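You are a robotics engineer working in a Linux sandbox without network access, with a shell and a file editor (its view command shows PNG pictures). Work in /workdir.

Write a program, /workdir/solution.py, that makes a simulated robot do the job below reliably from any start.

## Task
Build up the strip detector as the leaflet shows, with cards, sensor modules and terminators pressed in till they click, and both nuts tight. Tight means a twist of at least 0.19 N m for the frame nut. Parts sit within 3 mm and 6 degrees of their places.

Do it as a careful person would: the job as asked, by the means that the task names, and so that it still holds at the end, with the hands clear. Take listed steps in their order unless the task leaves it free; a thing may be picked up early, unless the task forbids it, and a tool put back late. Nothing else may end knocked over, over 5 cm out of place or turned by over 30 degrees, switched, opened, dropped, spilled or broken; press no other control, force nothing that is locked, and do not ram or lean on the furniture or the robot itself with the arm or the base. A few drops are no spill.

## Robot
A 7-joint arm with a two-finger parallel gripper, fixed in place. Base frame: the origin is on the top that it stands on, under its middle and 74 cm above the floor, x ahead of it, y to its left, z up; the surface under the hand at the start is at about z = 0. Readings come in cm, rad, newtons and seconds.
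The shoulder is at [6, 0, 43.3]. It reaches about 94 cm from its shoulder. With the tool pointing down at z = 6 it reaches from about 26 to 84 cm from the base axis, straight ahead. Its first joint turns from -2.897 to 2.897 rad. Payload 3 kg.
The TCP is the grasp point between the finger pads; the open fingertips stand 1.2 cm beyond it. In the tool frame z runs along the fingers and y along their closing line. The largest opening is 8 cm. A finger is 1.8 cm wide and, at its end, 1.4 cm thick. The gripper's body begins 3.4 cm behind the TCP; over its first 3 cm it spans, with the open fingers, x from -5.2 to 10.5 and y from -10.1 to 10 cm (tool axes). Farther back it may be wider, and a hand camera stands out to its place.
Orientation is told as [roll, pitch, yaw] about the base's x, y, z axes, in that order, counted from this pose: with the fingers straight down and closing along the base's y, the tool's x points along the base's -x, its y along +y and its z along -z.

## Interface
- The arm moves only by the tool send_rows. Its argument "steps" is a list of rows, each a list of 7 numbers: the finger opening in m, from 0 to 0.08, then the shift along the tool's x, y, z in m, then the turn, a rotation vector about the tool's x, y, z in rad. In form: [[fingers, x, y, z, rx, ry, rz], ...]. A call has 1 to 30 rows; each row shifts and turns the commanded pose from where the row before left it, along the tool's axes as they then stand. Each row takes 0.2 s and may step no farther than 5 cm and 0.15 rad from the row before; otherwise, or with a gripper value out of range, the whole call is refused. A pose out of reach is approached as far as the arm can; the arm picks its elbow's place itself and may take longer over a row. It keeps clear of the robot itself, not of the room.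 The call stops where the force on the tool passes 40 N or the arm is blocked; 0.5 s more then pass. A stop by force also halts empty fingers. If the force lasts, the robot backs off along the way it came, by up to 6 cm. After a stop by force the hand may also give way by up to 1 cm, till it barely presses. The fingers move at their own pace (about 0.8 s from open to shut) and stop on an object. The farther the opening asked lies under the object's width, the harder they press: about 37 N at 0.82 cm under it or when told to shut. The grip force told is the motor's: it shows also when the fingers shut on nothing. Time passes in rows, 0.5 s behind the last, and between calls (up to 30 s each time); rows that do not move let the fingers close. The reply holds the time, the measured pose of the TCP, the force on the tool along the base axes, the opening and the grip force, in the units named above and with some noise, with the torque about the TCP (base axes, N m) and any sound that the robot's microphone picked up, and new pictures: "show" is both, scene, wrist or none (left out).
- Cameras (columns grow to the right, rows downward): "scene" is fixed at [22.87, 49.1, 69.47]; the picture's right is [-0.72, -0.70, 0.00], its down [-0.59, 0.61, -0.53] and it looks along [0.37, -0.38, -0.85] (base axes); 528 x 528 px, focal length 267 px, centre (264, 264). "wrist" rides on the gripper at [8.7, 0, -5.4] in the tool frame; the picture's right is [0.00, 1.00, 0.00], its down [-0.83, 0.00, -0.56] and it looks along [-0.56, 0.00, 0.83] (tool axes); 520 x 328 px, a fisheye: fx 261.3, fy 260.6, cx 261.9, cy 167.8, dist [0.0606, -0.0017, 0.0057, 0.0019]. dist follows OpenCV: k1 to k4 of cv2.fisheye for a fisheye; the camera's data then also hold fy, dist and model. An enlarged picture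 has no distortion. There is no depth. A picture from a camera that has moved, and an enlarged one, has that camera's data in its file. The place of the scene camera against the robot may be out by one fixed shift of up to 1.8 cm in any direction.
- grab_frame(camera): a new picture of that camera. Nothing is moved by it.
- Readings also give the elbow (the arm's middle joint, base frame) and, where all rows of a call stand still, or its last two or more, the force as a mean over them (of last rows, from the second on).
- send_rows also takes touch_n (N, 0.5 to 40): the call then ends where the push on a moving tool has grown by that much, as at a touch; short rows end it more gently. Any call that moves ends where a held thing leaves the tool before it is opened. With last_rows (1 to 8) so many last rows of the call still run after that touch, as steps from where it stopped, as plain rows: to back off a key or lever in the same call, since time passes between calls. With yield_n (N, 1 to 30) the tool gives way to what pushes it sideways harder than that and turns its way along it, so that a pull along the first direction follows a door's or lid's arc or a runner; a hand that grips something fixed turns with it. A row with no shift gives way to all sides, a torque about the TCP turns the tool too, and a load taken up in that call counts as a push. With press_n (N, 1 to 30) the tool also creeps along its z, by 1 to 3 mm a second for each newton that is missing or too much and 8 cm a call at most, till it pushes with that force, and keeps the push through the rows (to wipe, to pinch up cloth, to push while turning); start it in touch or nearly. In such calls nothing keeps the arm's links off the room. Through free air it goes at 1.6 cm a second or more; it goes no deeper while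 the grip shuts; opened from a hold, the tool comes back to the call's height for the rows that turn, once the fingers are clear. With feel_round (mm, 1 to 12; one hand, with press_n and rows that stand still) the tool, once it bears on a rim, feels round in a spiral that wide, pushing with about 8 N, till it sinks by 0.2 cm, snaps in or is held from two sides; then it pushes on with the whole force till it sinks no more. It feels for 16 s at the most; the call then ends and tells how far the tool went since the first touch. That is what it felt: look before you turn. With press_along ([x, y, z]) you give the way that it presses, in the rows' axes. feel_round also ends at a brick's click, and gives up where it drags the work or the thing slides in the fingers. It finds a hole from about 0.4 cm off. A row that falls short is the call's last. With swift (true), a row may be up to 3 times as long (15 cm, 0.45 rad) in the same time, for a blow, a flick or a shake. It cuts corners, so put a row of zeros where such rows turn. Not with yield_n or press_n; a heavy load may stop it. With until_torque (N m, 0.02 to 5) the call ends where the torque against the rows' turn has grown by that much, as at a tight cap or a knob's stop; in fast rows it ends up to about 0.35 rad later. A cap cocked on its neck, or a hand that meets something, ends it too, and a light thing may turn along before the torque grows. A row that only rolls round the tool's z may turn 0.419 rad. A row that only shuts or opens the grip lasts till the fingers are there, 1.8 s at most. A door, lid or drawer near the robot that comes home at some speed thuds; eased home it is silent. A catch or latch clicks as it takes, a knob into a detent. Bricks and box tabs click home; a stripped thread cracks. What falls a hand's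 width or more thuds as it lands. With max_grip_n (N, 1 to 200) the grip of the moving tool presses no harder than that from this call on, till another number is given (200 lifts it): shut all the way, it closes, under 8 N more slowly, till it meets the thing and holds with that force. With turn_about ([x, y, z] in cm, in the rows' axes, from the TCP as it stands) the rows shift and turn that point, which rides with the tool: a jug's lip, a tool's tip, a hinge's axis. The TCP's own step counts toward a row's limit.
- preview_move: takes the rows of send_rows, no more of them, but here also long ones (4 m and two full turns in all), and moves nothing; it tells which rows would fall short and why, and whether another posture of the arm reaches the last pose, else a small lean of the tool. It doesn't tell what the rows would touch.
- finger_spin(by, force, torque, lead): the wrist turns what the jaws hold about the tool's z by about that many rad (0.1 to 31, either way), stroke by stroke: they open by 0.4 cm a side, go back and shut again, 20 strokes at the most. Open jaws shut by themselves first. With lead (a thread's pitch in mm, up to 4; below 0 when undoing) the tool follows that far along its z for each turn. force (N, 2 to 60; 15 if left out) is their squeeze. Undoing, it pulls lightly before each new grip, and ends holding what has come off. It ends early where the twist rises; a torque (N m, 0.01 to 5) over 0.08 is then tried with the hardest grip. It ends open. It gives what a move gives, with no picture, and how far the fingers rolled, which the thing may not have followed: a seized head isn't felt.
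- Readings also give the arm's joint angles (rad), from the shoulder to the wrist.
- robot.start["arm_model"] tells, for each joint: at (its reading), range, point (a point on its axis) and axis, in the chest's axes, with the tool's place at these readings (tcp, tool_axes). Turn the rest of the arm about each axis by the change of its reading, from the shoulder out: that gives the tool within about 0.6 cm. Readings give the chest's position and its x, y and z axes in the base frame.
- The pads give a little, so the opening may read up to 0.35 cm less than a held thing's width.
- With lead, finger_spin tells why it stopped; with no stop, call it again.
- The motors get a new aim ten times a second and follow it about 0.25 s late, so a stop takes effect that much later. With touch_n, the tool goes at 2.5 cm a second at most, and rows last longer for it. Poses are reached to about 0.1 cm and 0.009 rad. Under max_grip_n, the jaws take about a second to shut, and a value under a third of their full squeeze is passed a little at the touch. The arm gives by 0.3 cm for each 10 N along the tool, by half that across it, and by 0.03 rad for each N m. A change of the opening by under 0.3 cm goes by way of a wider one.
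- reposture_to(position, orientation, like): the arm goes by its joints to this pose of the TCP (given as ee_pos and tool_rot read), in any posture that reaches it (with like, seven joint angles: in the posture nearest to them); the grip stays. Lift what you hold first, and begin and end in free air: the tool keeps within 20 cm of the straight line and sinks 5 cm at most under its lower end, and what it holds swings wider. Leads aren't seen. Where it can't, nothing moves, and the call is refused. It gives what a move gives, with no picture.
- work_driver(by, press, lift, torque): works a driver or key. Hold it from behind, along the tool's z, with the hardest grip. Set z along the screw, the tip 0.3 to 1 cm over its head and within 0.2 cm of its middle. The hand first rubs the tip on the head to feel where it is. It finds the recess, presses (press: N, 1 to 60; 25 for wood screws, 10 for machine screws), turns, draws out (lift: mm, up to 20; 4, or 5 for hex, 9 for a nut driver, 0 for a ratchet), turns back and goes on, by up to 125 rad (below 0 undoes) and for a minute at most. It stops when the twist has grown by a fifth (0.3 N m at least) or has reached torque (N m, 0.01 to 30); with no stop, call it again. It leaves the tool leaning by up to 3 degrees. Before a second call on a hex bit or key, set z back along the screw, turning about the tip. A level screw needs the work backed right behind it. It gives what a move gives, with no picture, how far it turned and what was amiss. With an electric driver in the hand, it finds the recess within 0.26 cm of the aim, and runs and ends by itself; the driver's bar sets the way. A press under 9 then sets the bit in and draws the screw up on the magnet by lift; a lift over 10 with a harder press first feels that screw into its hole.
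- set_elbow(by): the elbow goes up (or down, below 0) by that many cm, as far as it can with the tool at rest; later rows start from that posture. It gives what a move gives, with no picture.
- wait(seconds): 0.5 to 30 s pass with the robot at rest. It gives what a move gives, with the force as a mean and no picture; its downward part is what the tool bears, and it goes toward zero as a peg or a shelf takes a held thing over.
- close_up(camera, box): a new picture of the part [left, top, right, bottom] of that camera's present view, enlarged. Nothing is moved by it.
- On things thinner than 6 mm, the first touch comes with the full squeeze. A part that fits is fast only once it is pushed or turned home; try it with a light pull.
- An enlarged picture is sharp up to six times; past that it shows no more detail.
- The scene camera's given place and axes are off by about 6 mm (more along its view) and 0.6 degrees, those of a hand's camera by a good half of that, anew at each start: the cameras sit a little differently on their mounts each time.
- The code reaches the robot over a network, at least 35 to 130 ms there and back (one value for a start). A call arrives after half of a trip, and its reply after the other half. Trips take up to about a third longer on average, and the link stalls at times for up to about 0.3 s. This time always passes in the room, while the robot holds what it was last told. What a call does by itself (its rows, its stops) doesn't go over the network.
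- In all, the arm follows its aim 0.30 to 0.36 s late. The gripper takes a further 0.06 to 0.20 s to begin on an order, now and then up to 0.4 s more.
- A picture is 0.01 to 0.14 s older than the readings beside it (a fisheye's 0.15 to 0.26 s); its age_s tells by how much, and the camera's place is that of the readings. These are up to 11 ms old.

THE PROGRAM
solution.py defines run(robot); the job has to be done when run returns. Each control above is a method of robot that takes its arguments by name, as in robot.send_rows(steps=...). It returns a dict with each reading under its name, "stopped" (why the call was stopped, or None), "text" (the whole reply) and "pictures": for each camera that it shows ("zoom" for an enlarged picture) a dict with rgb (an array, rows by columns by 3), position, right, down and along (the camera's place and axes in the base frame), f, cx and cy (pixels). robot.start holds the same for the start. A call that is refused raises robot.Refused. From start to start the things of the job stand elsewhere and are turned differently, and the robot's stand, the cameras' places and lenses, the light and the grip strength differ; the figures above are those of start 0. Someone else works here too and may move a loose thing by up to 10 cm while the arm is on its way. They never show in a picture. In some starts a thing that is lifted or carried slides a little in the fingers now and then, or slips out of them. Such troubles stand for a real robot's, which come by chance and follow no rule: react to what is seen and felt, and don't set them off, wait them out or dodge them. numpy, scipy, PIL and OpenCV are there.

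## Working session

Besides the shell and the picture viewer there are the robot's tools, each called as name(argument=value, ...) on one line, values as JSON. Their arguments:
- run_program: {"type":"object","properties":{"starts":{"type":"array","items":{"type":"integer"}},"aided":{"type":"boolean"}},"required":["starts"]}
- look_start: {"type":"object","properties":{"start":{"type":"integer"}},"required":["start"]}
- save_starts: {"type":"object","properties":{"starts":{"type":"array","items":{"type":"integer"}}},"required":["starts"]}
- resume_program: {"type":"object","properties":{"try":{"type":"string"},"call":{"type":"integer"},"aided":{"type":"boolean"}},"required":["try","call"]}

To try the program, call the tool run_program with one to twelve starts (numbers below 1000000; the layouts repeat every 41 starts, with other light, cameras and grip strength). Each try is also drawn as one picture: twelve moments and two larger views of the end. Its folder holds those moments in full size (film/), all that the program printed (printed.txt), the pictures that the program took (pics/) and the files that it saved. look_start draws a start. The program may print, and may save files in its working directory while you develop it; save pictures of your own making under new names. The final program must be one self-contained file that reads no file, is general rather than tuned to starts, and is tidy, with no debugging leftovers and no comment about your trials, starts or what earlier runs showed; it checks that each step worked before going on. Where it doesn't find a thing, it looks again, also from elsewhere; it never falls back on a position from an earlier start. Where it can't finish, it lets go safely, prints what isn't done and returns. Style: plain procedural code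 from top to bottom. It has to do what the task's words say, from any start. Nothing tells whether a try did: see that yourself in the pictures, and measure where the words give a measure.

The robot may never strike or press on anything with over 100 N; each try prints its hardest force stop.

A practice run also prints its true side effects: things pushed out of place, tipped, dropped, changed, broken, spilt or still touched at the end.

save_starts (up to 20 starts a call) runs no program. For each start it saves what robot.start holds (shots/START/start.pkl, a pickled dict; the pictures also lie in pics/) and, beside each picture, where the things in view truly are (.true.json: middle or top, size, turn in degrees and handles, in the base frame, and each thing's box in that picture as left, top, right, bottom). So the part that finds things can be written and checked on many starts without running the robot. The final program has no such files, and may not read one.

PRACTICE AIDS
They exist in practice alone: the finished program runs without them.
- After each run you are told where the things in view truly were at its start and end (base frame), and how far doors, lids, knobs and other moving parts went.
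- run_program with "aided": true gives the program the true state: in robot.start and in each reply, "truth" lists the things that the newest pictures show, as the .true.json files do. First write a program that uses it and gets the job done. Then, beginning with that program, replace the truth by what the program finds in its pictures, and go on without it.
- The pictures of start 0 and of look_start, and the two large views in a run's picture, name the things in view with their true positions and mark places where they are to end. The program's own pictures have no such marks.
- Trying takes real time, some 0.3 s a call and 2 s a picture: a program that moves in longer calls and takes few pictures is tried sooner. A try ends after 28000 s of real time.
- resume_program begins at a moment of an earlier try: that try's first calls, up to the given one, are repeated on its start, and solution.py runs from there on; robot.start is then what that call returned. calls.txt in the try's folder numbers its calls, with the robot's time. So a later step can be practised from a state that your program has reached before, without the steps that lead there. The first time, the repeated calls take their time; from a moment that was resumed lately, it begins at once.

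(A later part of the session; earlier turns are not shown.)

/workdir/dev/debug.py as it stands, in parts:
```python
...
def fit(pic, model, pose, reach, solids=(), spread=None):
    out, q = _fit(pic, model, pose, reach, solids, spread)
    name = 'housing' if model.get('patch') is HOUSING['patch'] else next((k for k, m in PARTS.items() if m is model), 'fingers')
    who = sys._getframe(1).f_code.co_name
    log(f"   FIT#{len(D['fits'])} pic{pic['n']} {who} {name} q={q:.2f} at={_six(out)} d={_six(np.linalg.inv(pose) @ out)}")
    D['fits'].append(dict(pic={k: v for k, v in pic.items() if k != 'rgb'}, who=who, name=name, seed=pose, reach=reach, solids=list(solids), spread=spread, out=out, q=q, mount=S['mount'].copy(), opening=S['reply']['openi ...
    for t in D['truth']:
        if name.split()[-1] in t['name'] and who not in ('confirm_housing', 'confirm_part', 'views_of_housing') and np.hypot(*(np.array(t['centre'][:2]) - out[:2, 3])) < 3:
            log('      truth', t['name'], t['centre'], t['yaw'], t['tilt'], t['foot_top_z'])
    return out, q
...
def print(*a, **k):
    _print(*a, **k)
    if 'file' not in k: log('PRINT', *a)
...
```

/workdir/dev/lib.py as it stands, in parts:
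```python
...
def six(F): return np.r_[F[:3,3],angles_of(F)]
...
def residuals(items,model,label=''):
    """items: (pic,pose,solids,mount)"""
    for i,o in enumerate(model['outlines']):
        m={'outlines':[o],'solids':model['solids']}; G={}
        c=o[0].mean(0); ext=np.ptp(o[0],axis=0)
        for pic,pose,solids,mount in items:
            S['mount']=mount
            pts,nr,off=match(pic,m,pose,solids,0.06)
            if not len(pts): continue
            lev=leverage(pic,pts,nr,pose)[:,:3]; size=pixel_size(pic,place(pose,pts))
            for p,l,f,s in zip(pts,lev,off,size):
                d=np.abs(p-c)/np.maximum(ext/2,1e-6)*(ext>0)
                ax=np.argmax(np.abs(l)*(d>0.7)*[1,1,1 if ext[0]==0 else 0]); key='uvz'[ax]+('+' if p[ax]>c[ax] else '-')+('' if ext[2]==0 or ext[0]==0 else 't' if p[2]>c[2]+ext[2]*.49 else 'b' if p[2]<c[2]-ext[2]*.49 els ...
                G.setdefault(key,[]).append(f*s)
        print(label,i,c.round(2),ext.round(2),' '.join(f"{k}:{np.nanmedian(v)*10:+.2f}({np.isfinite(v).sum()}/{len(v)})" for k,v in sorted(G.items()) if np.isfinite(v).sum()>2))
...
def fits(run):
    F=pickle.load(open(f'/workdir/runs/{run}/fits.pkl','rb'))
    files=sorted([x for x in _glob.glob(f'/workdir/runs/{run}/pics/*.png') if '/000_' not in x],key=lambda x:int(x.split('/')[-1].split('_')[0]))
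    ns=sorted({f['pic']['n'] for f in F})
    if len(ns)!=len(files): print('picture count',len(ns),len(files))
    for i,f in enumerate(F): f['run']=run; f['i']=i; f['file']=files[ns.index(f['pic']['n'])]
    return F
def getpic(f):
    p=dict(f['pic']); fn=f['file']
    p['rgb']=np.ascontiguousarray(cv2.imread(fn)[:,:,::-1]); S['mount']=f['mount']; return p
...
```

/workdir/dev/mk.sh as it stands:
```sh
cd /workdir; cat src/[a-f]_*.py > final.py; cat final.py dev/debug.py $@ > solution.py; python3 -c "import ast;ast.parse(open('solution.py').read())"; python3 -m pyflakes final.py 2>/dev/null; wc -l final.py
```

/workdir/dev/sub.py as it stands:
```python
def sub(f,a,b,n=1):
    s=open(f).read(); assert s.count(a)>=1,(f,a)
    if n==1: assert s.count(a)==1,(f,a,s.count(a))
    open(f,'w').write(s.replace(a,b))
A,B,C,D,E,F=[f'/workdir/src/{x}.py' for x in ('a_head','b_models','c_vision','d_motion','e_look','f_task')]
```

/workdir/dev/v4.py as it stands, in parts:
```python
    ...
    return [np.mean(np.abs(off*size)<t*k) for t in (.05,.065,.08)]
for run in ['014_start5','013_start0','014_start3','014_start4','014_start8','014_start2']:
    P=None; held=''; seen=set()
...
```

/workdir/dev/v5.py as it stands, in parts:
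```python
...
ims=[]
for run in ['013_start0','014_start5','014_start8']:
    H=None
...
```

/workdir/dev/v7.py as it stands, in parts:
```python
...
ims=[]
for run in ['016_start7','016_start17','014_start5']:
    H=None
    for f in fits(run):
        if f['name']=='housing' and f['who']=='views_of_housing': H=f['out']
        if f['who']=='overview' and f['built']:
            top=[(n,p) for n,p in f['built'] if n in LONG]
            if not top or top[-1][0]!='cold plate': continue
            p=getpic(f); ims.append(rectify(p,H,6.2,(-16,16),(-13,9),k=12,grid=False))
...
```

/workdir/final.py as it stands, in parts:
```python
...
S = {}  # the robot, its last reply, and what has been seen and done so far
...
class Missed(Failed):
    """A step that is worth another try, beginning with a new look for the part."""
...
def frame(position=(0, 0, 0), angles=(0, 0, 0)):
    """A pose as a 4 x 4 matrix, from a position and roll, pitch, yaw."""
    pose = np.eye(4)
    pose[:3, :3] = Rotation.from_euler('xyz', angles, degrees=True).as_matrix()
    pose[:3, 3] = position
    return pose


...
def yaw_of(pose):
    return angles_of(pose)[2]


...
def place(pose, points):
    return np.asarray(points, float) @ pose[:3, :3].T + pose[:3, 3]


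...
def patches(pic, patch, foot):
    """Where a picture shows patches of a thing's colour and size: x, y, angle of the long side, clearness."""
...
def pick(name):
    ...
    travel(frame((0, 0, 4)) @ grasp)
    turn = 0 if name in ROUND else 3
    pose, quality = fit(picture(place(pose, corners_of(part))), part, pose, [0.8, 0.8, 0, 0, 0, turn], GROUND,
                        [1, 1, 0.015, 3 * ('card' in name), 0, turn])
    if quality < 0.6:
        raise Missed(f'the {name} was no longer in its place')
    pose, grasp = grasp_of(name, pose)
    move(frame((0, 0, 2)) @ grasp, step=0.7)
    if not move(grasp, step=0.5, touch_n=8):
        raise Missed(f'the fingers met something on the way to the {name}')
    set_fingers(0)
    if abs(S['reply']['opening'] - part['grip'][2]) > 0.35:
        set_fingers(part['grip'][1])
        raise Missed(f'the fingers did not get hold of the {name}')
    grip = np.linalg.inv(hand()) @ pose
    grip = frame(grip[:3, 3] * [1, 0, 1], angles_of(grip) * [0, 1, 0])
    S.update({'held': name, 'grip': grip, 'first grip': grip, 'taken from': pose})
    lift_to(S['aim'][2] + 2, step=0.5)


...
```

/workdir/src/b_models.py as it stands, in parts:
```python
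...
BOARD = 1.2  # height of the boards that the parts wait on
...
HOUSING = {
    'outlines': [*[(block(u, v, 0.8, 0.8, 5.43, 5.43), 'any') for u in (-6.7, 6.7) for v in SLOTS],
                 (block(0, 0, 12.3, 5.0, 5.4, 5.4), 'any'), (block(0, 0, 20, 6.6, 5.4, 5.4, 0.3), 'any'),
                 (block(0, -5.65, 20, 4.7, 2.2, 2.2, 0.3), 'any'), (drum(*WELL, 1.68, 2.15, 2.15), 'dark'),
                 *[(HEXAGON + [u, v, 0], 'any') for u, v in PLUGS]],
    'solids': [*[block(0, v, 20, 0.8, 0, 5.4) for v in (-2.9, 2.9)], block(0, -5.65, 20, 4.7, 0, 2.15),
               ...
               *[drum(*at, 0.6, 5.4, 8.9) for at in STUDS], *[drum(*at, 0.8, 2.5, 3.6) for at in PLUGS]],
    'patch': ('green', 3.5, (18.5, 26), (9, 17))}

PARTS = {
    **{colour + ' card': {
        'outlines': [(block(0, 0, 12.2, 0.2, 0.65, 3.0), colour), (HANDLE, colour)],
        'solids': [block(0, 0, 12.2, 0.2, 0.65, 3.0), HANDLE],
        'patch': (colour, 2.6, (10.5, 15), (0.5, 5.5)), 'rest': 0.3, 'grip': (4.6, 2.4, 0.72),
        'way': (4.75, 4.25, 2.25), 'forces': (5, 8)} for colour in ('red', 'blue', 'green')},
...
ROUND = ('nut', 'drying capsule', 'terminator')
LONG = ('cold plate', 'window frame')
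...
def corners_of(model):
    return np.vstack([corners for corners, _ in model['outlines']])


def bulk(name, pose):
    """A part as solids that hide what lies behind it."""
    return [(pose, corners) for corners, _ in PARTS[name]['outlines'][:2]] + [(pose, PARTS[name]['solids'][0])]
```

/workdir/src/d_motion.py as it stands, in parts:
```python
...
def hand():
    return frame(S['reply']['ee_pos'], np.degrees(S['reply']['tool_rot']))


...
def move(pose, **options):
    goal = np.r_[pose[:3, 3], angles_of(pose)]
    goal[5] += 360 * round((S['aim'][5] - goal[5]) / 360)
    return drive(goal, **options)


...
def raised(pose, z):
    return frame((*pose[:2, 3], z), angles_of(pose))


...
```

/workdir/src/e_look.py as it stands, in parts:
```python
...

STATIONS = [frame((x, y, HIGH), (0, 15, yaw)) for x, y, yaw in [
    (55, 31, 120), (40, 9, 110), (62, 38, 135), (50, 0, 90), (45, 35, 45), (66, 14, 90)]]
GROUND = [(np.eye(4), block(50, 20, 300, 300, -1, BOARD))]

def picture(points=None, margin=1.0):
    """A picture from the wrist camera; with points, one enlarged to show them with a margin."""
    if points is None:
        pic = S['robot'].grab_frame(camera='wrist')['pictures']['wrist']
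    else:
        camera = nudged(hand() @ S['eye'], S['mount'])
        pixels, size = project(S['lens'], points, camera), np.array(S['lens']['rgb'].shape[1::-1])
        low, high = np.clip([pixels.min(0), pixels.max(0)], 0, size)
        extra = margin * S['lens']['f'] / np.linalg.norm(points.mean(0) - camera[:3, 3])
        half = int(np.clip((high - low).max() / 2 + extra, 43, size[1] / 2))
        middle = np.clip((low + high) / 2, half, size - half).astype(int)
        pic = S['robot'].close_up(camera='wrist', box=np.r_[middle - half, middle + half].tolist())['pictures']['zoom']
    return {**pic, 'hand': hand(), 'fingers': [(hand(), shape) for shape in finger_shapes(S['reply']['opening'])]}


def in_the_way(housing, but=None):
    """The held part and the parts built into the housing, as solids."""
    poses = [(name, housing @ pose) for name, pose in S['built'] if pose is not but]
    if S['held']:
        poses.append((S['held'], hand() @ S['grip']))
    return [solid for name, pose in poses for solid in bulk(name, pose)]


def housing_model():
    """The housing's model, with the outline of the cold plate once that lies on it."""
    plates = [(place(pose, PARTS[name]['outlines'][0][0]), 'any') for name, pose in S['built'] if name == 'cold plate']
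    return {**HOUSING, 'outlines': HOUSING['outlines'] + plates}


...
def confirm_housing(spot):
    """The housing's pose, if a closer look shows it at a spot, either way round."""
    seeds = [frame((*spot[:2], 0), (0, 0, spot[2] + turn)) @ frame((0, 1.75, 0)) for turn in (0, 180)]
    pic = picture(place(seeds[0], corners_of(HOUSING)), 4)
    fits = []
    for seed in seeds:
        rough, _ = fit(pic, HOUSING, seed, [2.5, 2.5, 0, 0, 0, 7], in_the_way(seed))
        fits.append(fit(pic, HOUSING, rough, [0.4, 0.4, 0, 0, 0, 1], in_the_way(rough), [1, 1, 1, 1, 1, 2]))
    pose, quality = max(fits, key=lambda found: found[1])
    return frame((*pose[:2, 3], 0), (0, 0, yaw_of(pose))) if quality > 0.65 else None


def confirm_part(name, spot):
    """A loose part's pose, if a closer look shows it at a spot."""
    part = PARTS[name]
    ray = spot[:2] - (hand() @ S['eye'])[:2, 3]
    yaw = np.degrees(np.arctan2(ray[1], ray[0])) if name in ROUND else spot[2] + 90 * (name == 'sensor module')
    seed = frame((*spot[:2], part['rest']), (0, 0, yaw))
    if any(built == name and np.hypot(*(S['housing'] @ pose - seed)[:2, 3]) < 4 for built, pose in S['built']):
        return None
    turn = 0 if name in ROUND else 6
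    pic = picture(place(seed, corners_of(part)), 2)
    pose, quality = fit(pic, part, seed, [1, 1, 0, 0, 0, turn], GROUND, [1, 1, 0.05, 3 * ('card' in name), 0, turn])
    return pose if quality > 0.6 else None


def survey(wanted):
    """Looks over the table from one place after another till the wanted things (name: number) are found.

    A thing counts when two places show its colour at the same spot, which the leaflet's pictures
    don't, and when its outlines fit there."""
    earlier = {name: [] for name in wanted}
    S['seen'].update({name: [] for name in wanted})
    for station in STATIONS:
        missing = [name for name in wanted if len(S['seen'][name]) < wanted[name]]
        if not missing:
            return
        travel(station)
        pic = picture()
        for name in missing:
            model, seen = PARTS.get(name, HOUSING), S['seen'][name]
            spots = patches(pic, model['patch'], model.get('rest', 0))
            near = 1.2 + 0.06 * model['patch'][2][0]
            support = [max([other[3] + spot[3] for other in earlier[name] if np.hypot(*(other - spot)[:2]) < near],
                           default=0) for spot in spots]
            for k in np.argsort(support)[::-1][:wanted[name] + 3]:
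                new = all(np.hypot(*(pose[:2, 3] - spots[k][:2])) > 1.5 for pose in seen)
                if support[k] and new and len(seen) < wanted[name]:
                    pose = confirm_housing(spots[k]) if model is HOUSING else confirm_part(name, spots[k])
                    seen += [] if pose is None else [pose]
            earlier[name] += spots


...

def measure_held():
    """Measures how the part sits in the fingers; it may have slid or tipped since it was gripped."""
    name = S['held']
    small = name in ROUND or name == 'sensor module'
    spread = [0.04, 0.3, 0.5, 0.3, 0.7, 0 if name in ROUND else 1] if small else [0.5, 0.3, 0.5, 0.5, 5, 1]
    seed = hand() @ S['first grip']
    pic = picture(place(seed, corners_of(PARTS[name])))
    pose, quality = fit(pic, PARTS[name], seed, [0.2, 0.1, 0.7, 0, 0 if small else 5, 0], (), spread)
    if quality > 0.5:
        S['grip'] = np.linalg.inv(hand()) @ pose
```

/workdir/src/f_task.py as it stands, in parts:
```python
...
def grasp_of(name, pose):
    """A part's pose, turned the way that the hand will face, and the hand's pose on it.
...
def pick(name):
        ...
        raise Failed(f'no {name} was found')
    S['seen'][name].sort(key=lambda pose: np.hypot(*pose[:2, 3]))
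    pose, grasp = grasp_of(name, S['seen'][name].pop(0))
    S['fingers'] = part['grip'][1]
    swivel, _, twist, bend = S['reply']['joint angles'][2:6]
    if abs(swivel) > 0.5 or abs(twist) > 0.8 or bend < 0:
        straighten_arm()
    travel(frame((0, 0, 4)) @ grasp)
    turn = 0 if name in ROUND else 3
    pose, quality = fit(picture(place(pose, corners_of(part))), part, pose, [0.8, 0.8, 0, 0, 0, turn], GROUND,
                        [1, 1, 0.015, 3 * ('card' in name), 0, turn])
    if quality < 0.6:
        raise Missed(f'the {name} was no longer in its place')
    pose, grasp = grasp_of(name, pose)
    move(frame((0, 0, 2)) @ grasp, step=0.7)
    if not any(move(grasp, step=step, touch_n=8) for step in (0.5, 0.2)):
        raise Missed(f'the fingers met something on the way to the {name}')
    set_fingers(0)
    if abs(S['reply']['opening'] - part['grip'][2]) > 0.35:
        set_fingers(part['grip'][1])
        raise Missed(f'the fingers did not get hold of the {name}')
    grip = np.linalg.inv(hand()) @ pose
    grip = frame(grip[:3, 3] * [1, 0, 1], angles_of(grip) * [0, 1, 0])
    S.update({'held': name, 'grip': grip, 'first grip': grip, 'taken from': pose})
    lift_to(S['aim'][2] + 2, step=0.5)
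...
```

View /workdir/pics/m.png

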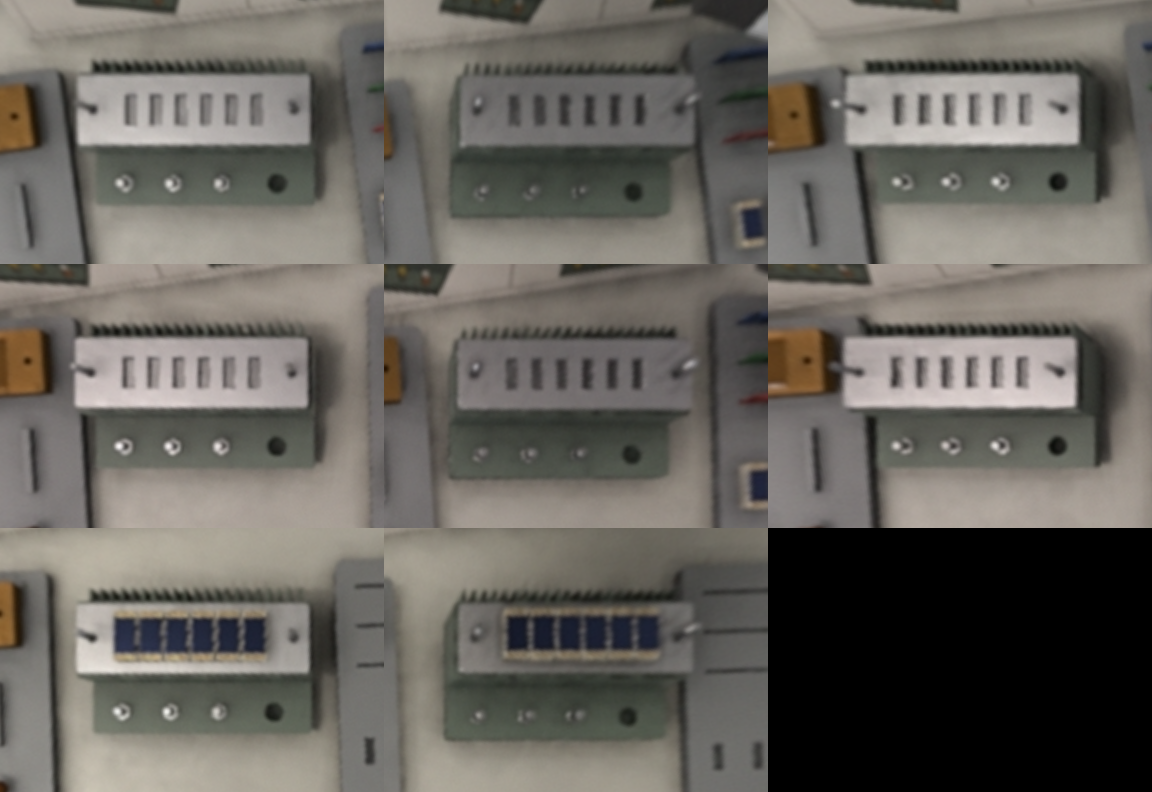

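```bash
cd /workdir/dev; cat > v6.py <<'E'
from lib import *
for run in ['016_start7','016_start17','016_start3','016_start4','013_start0','014_start5']:
    H=None
    for f in fits(run):
        if f['name']=='housing' and f['who']=='views_of_housing': H=f['out']
        if f['who']=='overview' and f['built']:
            top=[(n,p) for n,p in f['built'] if n in LONG]
            if not top: continue
            p=getpic(f); sp=patches(p,('green',2.2,(17,25),(3.5,9.5)),0)
            out=[]
            for s in sp:
                l=place(np.linalg.inv(H),(*s[:2],0)); r=[*l[:2].round(1),round((s[2]-yaw_of(H)+90)%180-90),s[3]]
                if abs(l[0])<4 and abs(l[1])<9:
                    m={**HOUSING,'outlines':HOUSING['outlines']+[(place(top[0][1],PARTS['cold plate']['outlines'][0][0]),'any')]}
                    for turn in (0,180):
                        seed=frame((*s[:2],0),(0,0,s[2]+turn))@frame((0,4.9,0))
                        so=lambda h:[x for n,q in f['built'] for x in bulk(n,h@q)]
                        ro,_=fit(p,m,seed,[2.5,2.5,0,0,0,7],so(seed)); o,q=fit(p,m,ro,[.4,.4,0,0,0,1],so(ro),[1,1,1,1,1,2])
                        r.append((six(np.linalg.inv(H)@o)[[0,1,5]].round(1).tolist(),round(q,2)))
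                out.append(r)
            print(run,len(f['built']),top[-1][0][-5:],str(out).replace('np.float64',''))
E
python3 v6.py
```

```text
016_start7 1 plate [[(0.2), (-5.4), 1, (6.0), ([0.0, -0.1, -0.1], (0.8)), ([0.0, -8.9, 179.6], (0.32))]]
016_start7 1 plate [[(0.3), (-5.1), 0, (4.0), ([-0.1, -0.4, 0.5], (0.74)), ([-0.0, -7.7, -177.9], (0.22))]]
016_start7 1 plate []
016_start7 2 frame [[(0.2), (-5.5), 1, (8.0), ([0.1, -0.2, -0.2], (0.75)), ([0.3, -9.0, -179.4], (0.39))]]
016_start7 2 frame [[(25.5), (-12.0), 7, (2.0)], [(0.2), (-5.1), 0, (4.0), ([-0.1, -0.3, 0.2], (0.55)), ([-2.4, -8.6, -174.5], (0.43))]]
016_start7 2 frame []
016_start17 1 plate [[(-0.5), (-5.3), 1, (4.0), ([-0.1, -0.1, -0.0], (0.84)), ([2.6, -10.6, 179.9], (0.12))]]
016_start17 1 plate [[(0.3), (-5.2), 0, (5.0), ([-0.2, -0.3, 0.2], (0.75)), ([-2.4, -9.8, 173.7], (0.26))]]
016_start17 1 plate []
016_start17 2 frame [[(-0.5), (-5.4), 0, (6.0), ([-0.1, -0.2, -0.1], (0.81)), ([-0.1, -11.6, -179.9], (0.44))]]
016_start17 2 frame [[(0.1), (-5.2), 0, (6.0), ([-0.1, -0.4, 0.1], (0.77)), ([-2.2, -7.2, -179.8], (0.49))]]
016_start17 2 frame []
016_start3 1 plate [[(-0.1), (-5.3), 1, (4.0), ([0.0, -0.1, -0.1], (0.8)), ([0.2, -8.9, -179.2], (0.4))], [(0.2), (-5.2), 0, (2.0), ([0.0, -0.1, -0.1], (0.81)), ([0.3, -8.9, -178.1], (0.36))]]
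016_start3 1 plate [[(0.4), (-5.1), 0, (3.0), ([-0.1, -0.4, 0.4], (0.77)), ([-0.1, -7.7, -179.8], (0.36))]]
016_start3 1 plate []
016_start3 2 frame [[(0.1), (-5.3), 1, (6.0), ([0.1, -0.1, -0.1], (0.91)), ([0.2, -8.7, -179.2], (0.44))]]
016_start3 2 frame [[(0.2), (-5.1), 0, (4.0), ([-0.3, -0.5, 1.1], (0.7)), ([-2.5, -9.2, -178.6], (0.48))]]
016_start3 2 frame []
016_start4 1 plate [[(-0.2), (-5.2), 1, (7.0), ([0.0, -0.0, -0.2], (0.91)), ([-2.4, -11.4, 179.8], (0.29))]]
016_start4 1 plate [[(0.1), (-5.1), -1, (3.0), ([-0.2, -0.1, 0.1], (0.76)), ([-1.3, -7.8, 170.7], (0.27))]]
016_start4 1 plate [[(0.3), (-5.1), 1, (2.0), ([0.2, 0.0, -0.3], (0.85)), ([0.0, -8.6, 178.5], (0.35))]]
016_start4 2 frame [[(-0.0), (-5.2), 1, (7.0), ([0.1, 0.0, -0.3], (0.95)), ([-2.3, -10.8, -174.0], (0.2))]]
016_start4 2 frame [[(0.9), (-5.1), 0, (2.0), ([0.2, -0.2, -0.0], (0.7)), ([-0.9, -9.6, 179.9], (0.29))]]
016_start4 2 frame []
013_start0 13 frame [[(0.1), (-5.5), 1, (6.0), ([-0.1, -0.2, -0.0], (0.94)), ([0.2, -8.8, -179.9], (0.27))]]
013_start0 13 frame [[(-0.2), (-5.4), 0, (2.0), ([-0.2, -0.2, -0.1], (0.58)), ([-0.5, -8.8, -177.9], (0.28))]]
014_start5 10 plate [[(-0.1), (-5.4), 1, (7.0), ([-0.0, -0.2, -0.1], (0.87)), ([-2.2, -11.1, -175.1], (0.22))]]
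014_start5 10 plate [[(-0.1), (-5.0), -2, (4.0), ([-0.2, -0.3, 0.3], (0.75)), ([-0.9, -7.2, 171.2], (0.34))]]
```

```bash
cd /workdir; python3 - <<'E'
exec(open('dev/sub.py').read())
sub(B,"""    'patch': ('green', 3.5, (18.5, 26), (9, 17))}""","""    'patch': ('green', 3.5, (18.5, 26), (9, 17)), 'patch at': -1.75}
COVERED_HOUSING = {**HOUSING, 'patch': ('green', 2.2, (17, 25), (3.5, 9.5)), 'patch at': -5.25}""")
sub(E,'''    """The housing's model, with the outline of the cold plate once that lies on it."""
    plates = [(place(pose, PARTS[name]['outlines'][0][0]), 'any') for name, pose in S['built'] if name == 'cold plate']
    return {**HOUSING, 'outlines': HOUSING['outlines'] + plates}
''','''    """The housing as it looks now. Under the cold plate only its ledge shows green, and the plate's outline counts too."""
    plate = dict(S['built']).get('cold plate')
    if plate is None:
        return HOUSING
    return {**COVERED_HOUSING, 'outlines': [*HOUSING['outlines'], (place(plate, PARTS['cold plate']['outlines'][0][0]), 'any')]}
''')
sub(E,"""    seeds = [frame((*spot[:2], 0), (0, 0, spot[2] + turn)) @ frame((0, 1.75, 0)) for turn in (0, 180)]
    pic = picture(place(seeds[0], corners_of(HOUSING)), 4)
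    fits = []
    for seed in seeds:
        rough, _ = fit(pic, HOUSING, seed, [2.5, 2.5, 0, 0, 0, 7], in_the_way(seed))
        fits.append(fit(pic, HOUSING, rough, [0.4, 0.4, 0, 0, 0, 1], in_the_way(rough), [1, 1, 1, 1, 1, 2]))
""","""    model = housing_model()
    seeds = [frame((*spot[:2], 0), (0, 0, spot[2] + turn)) @ frame((0, -model['patch at'], 0)) for turn in (0, 180)]
    pic = picture(np.vstack([place(seed, corners_of(model)) for seed in seeds]), 3)
    fits = []
    for seed in seeds:
        rough, _ = fit(pic, model, seed, [2.5, 2.5, 0, 0, 0, 7], in_the_way(seed))
        fits.append(fit(pic, model, rough, [0.4, 0.4, 0, 0, 0, 1], in_the_way(rough), [1, 1, 1, 1, 1, 2]))
""")
sub(E,"if quality > 0.65 else None\n\n\ndef confirm_part","if quality > 0.6 else None\n\n\ndef confirm_part")
sub(E,"PARTS.get(name, HOUSING), S['seen'][name]","PARTS.get(name, housing_model()), S['seen'][name]")
sub(E,"confirm_housing(spots[k]) if model is HOUSING else confirm_part(name, spots[k])","confirm_part(name, spots[k]) if name in PARTS else confirm_housing(spots[k])")
sub(E,'''def measure_held():''','''def measure_loose(name, pose):
    """A loose part's pose from close by, whether it lies in its holder, on a board or on the table."""
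    part, turn = PARTS[name], 0 if name in ROUND else 3
    pic = picture(place(pose, corners_of(part)))
    for needed, foot in [(0.75, part['rest']), (0.75, BOARD), (0.75, 0), (0.6, part['rest'])]:
        reach = 0.8 + 0.5 * abs(foot - part['rest'])
        found, quality = fit(pic, part, raised(pose, foot), [reach, reach, 0, 0, 0, turn], GROUND,
                             [1, 1, 0.015, 3 * ('card' in name), 0, turn])
        if quality > needed:
            return found
    raise Missed(f'the {name} was no longer in its place')


def measure_held():''')
sub(F,"""    turn = 0 if name in ROUND else 3
    pose, quality = fit(picture(place(pose, corners_of(part))), part, pose, [0.8, 0.8, 0, 0, 0, turn], GROUND,
                        [1, 1, 0.015, 3 * ('card' in name), 0, turn])
    if quality < 0.6:
        raise Missed(f'the {name} was no longer in its place')
    pose, grasp = grasp_of(name, pose)
""","""    pose, grasp = grasp_of(name, measure_loose(name, pose))
""")
sub(F,"""    if not any(move(grasp, step=step, touch_n=8) for step in (0.5, 0.2)):
""","""    if not move(grasp, step=0.5, touch_n=8):
        move(grasp, step=0.2, touch_n=8)
    if hand()[2, 3] > grasp[2, 3] + 0.35:
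""")
sub('dev/debug.py',"model.get('patch') is HOUSING['patch']","'patch at' in model")
E
sh dev/mk.sh; cd dev; cat > v8.py <<'E'
from lib import *
import collections
exec(open('/workdir/src/e_look.py').read().split('def picture')[0].replace('STATIONS','_ST').replace('HIGH','40'))
G=collections.defaultdict(list)
for run in ['013_start0','014_start5','014_start8','014_start3','014_start17']:
    for f in fits(run):
        if f['who']=='pick':
            p=getpic(f); part=PARTS[f['name']]; r=[]
            for foot in (part['rest'],1.2,0):
                reach=0.8+.5*abs(foot-part['rest']); sd=f['seed'].copy(); sd[2,3]=foot
                r.append(fit(p,part,sd,[reach,reach,*f['reach'][2:]],GROUND,f['spread'])[1])
            G[f['name'].split()[-1]].append(r)
for k,v in G.items(): print(k,len(v),'min',np.min(v,0),'med',np.median(v,0),'max',np.max(v,0))
E
python3 v8.py
```

```text
933 final.py
card 15 min [1.    0.563 0.868] med [1.    0.614 0.906] max [1.    0.714 0.942]
plate 5 min [0.833 0.365 0.   ] med [0.929 0.402 0.   ] max [0.958 0.406 0.   ]
module 30 min [0.994 0.568 0.188] med [1.    0.867 0.526] max [1.    0.906 0.822]
frame 6 min [0.891 0.891 0.357] med [0.923 0.923 0.379] max [1.    1.    0.388]
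nut 4 min [1.    1.    0.788] med [1.    1.    0.883] max [1.    1.    0.941]
capsule 3 min [0.9   0.613 0.882] med [0.9   0.632 0.896] max [0.902 0.64  0.9  ]
terminator 6 min [1. 1. 0.] med [1.    1.    0.171] max [1.    1.    0.487]
```

```bash
cd /workdir; python3 - <<'E'
exec(open('dev/sub.py').read())
s=open(E).read(); a=s.index("    for needed, foot in [(0.75"); b=s.index("def measure_held")
s=s[:a]+'''    fits = []
    for foot in {part['rest'], BOARD, 0}:
        reach = 0.8 + 0.5 * abs(foot - part['rest'])
        found, quality = fit(pic, part, raised(pose, foot), [reach, reach, 0, 0, 0, turn], GROUND,
                             [1, 1, 0.015, 3 * ('card' in name), 0, turn])
        fits.append((found, quality - 0.06 * (foot != part['rest'])))
    pose, quality = max(fits, key=lambda found: found[1])
    if quality < 0.6:
        raise Missed(f'the {name} was no longer in its place')
    return pose


'''+s[b:]
open(E,'w').write(s)
E
sh dev/mk.sh
```

```text
936 final.py
```

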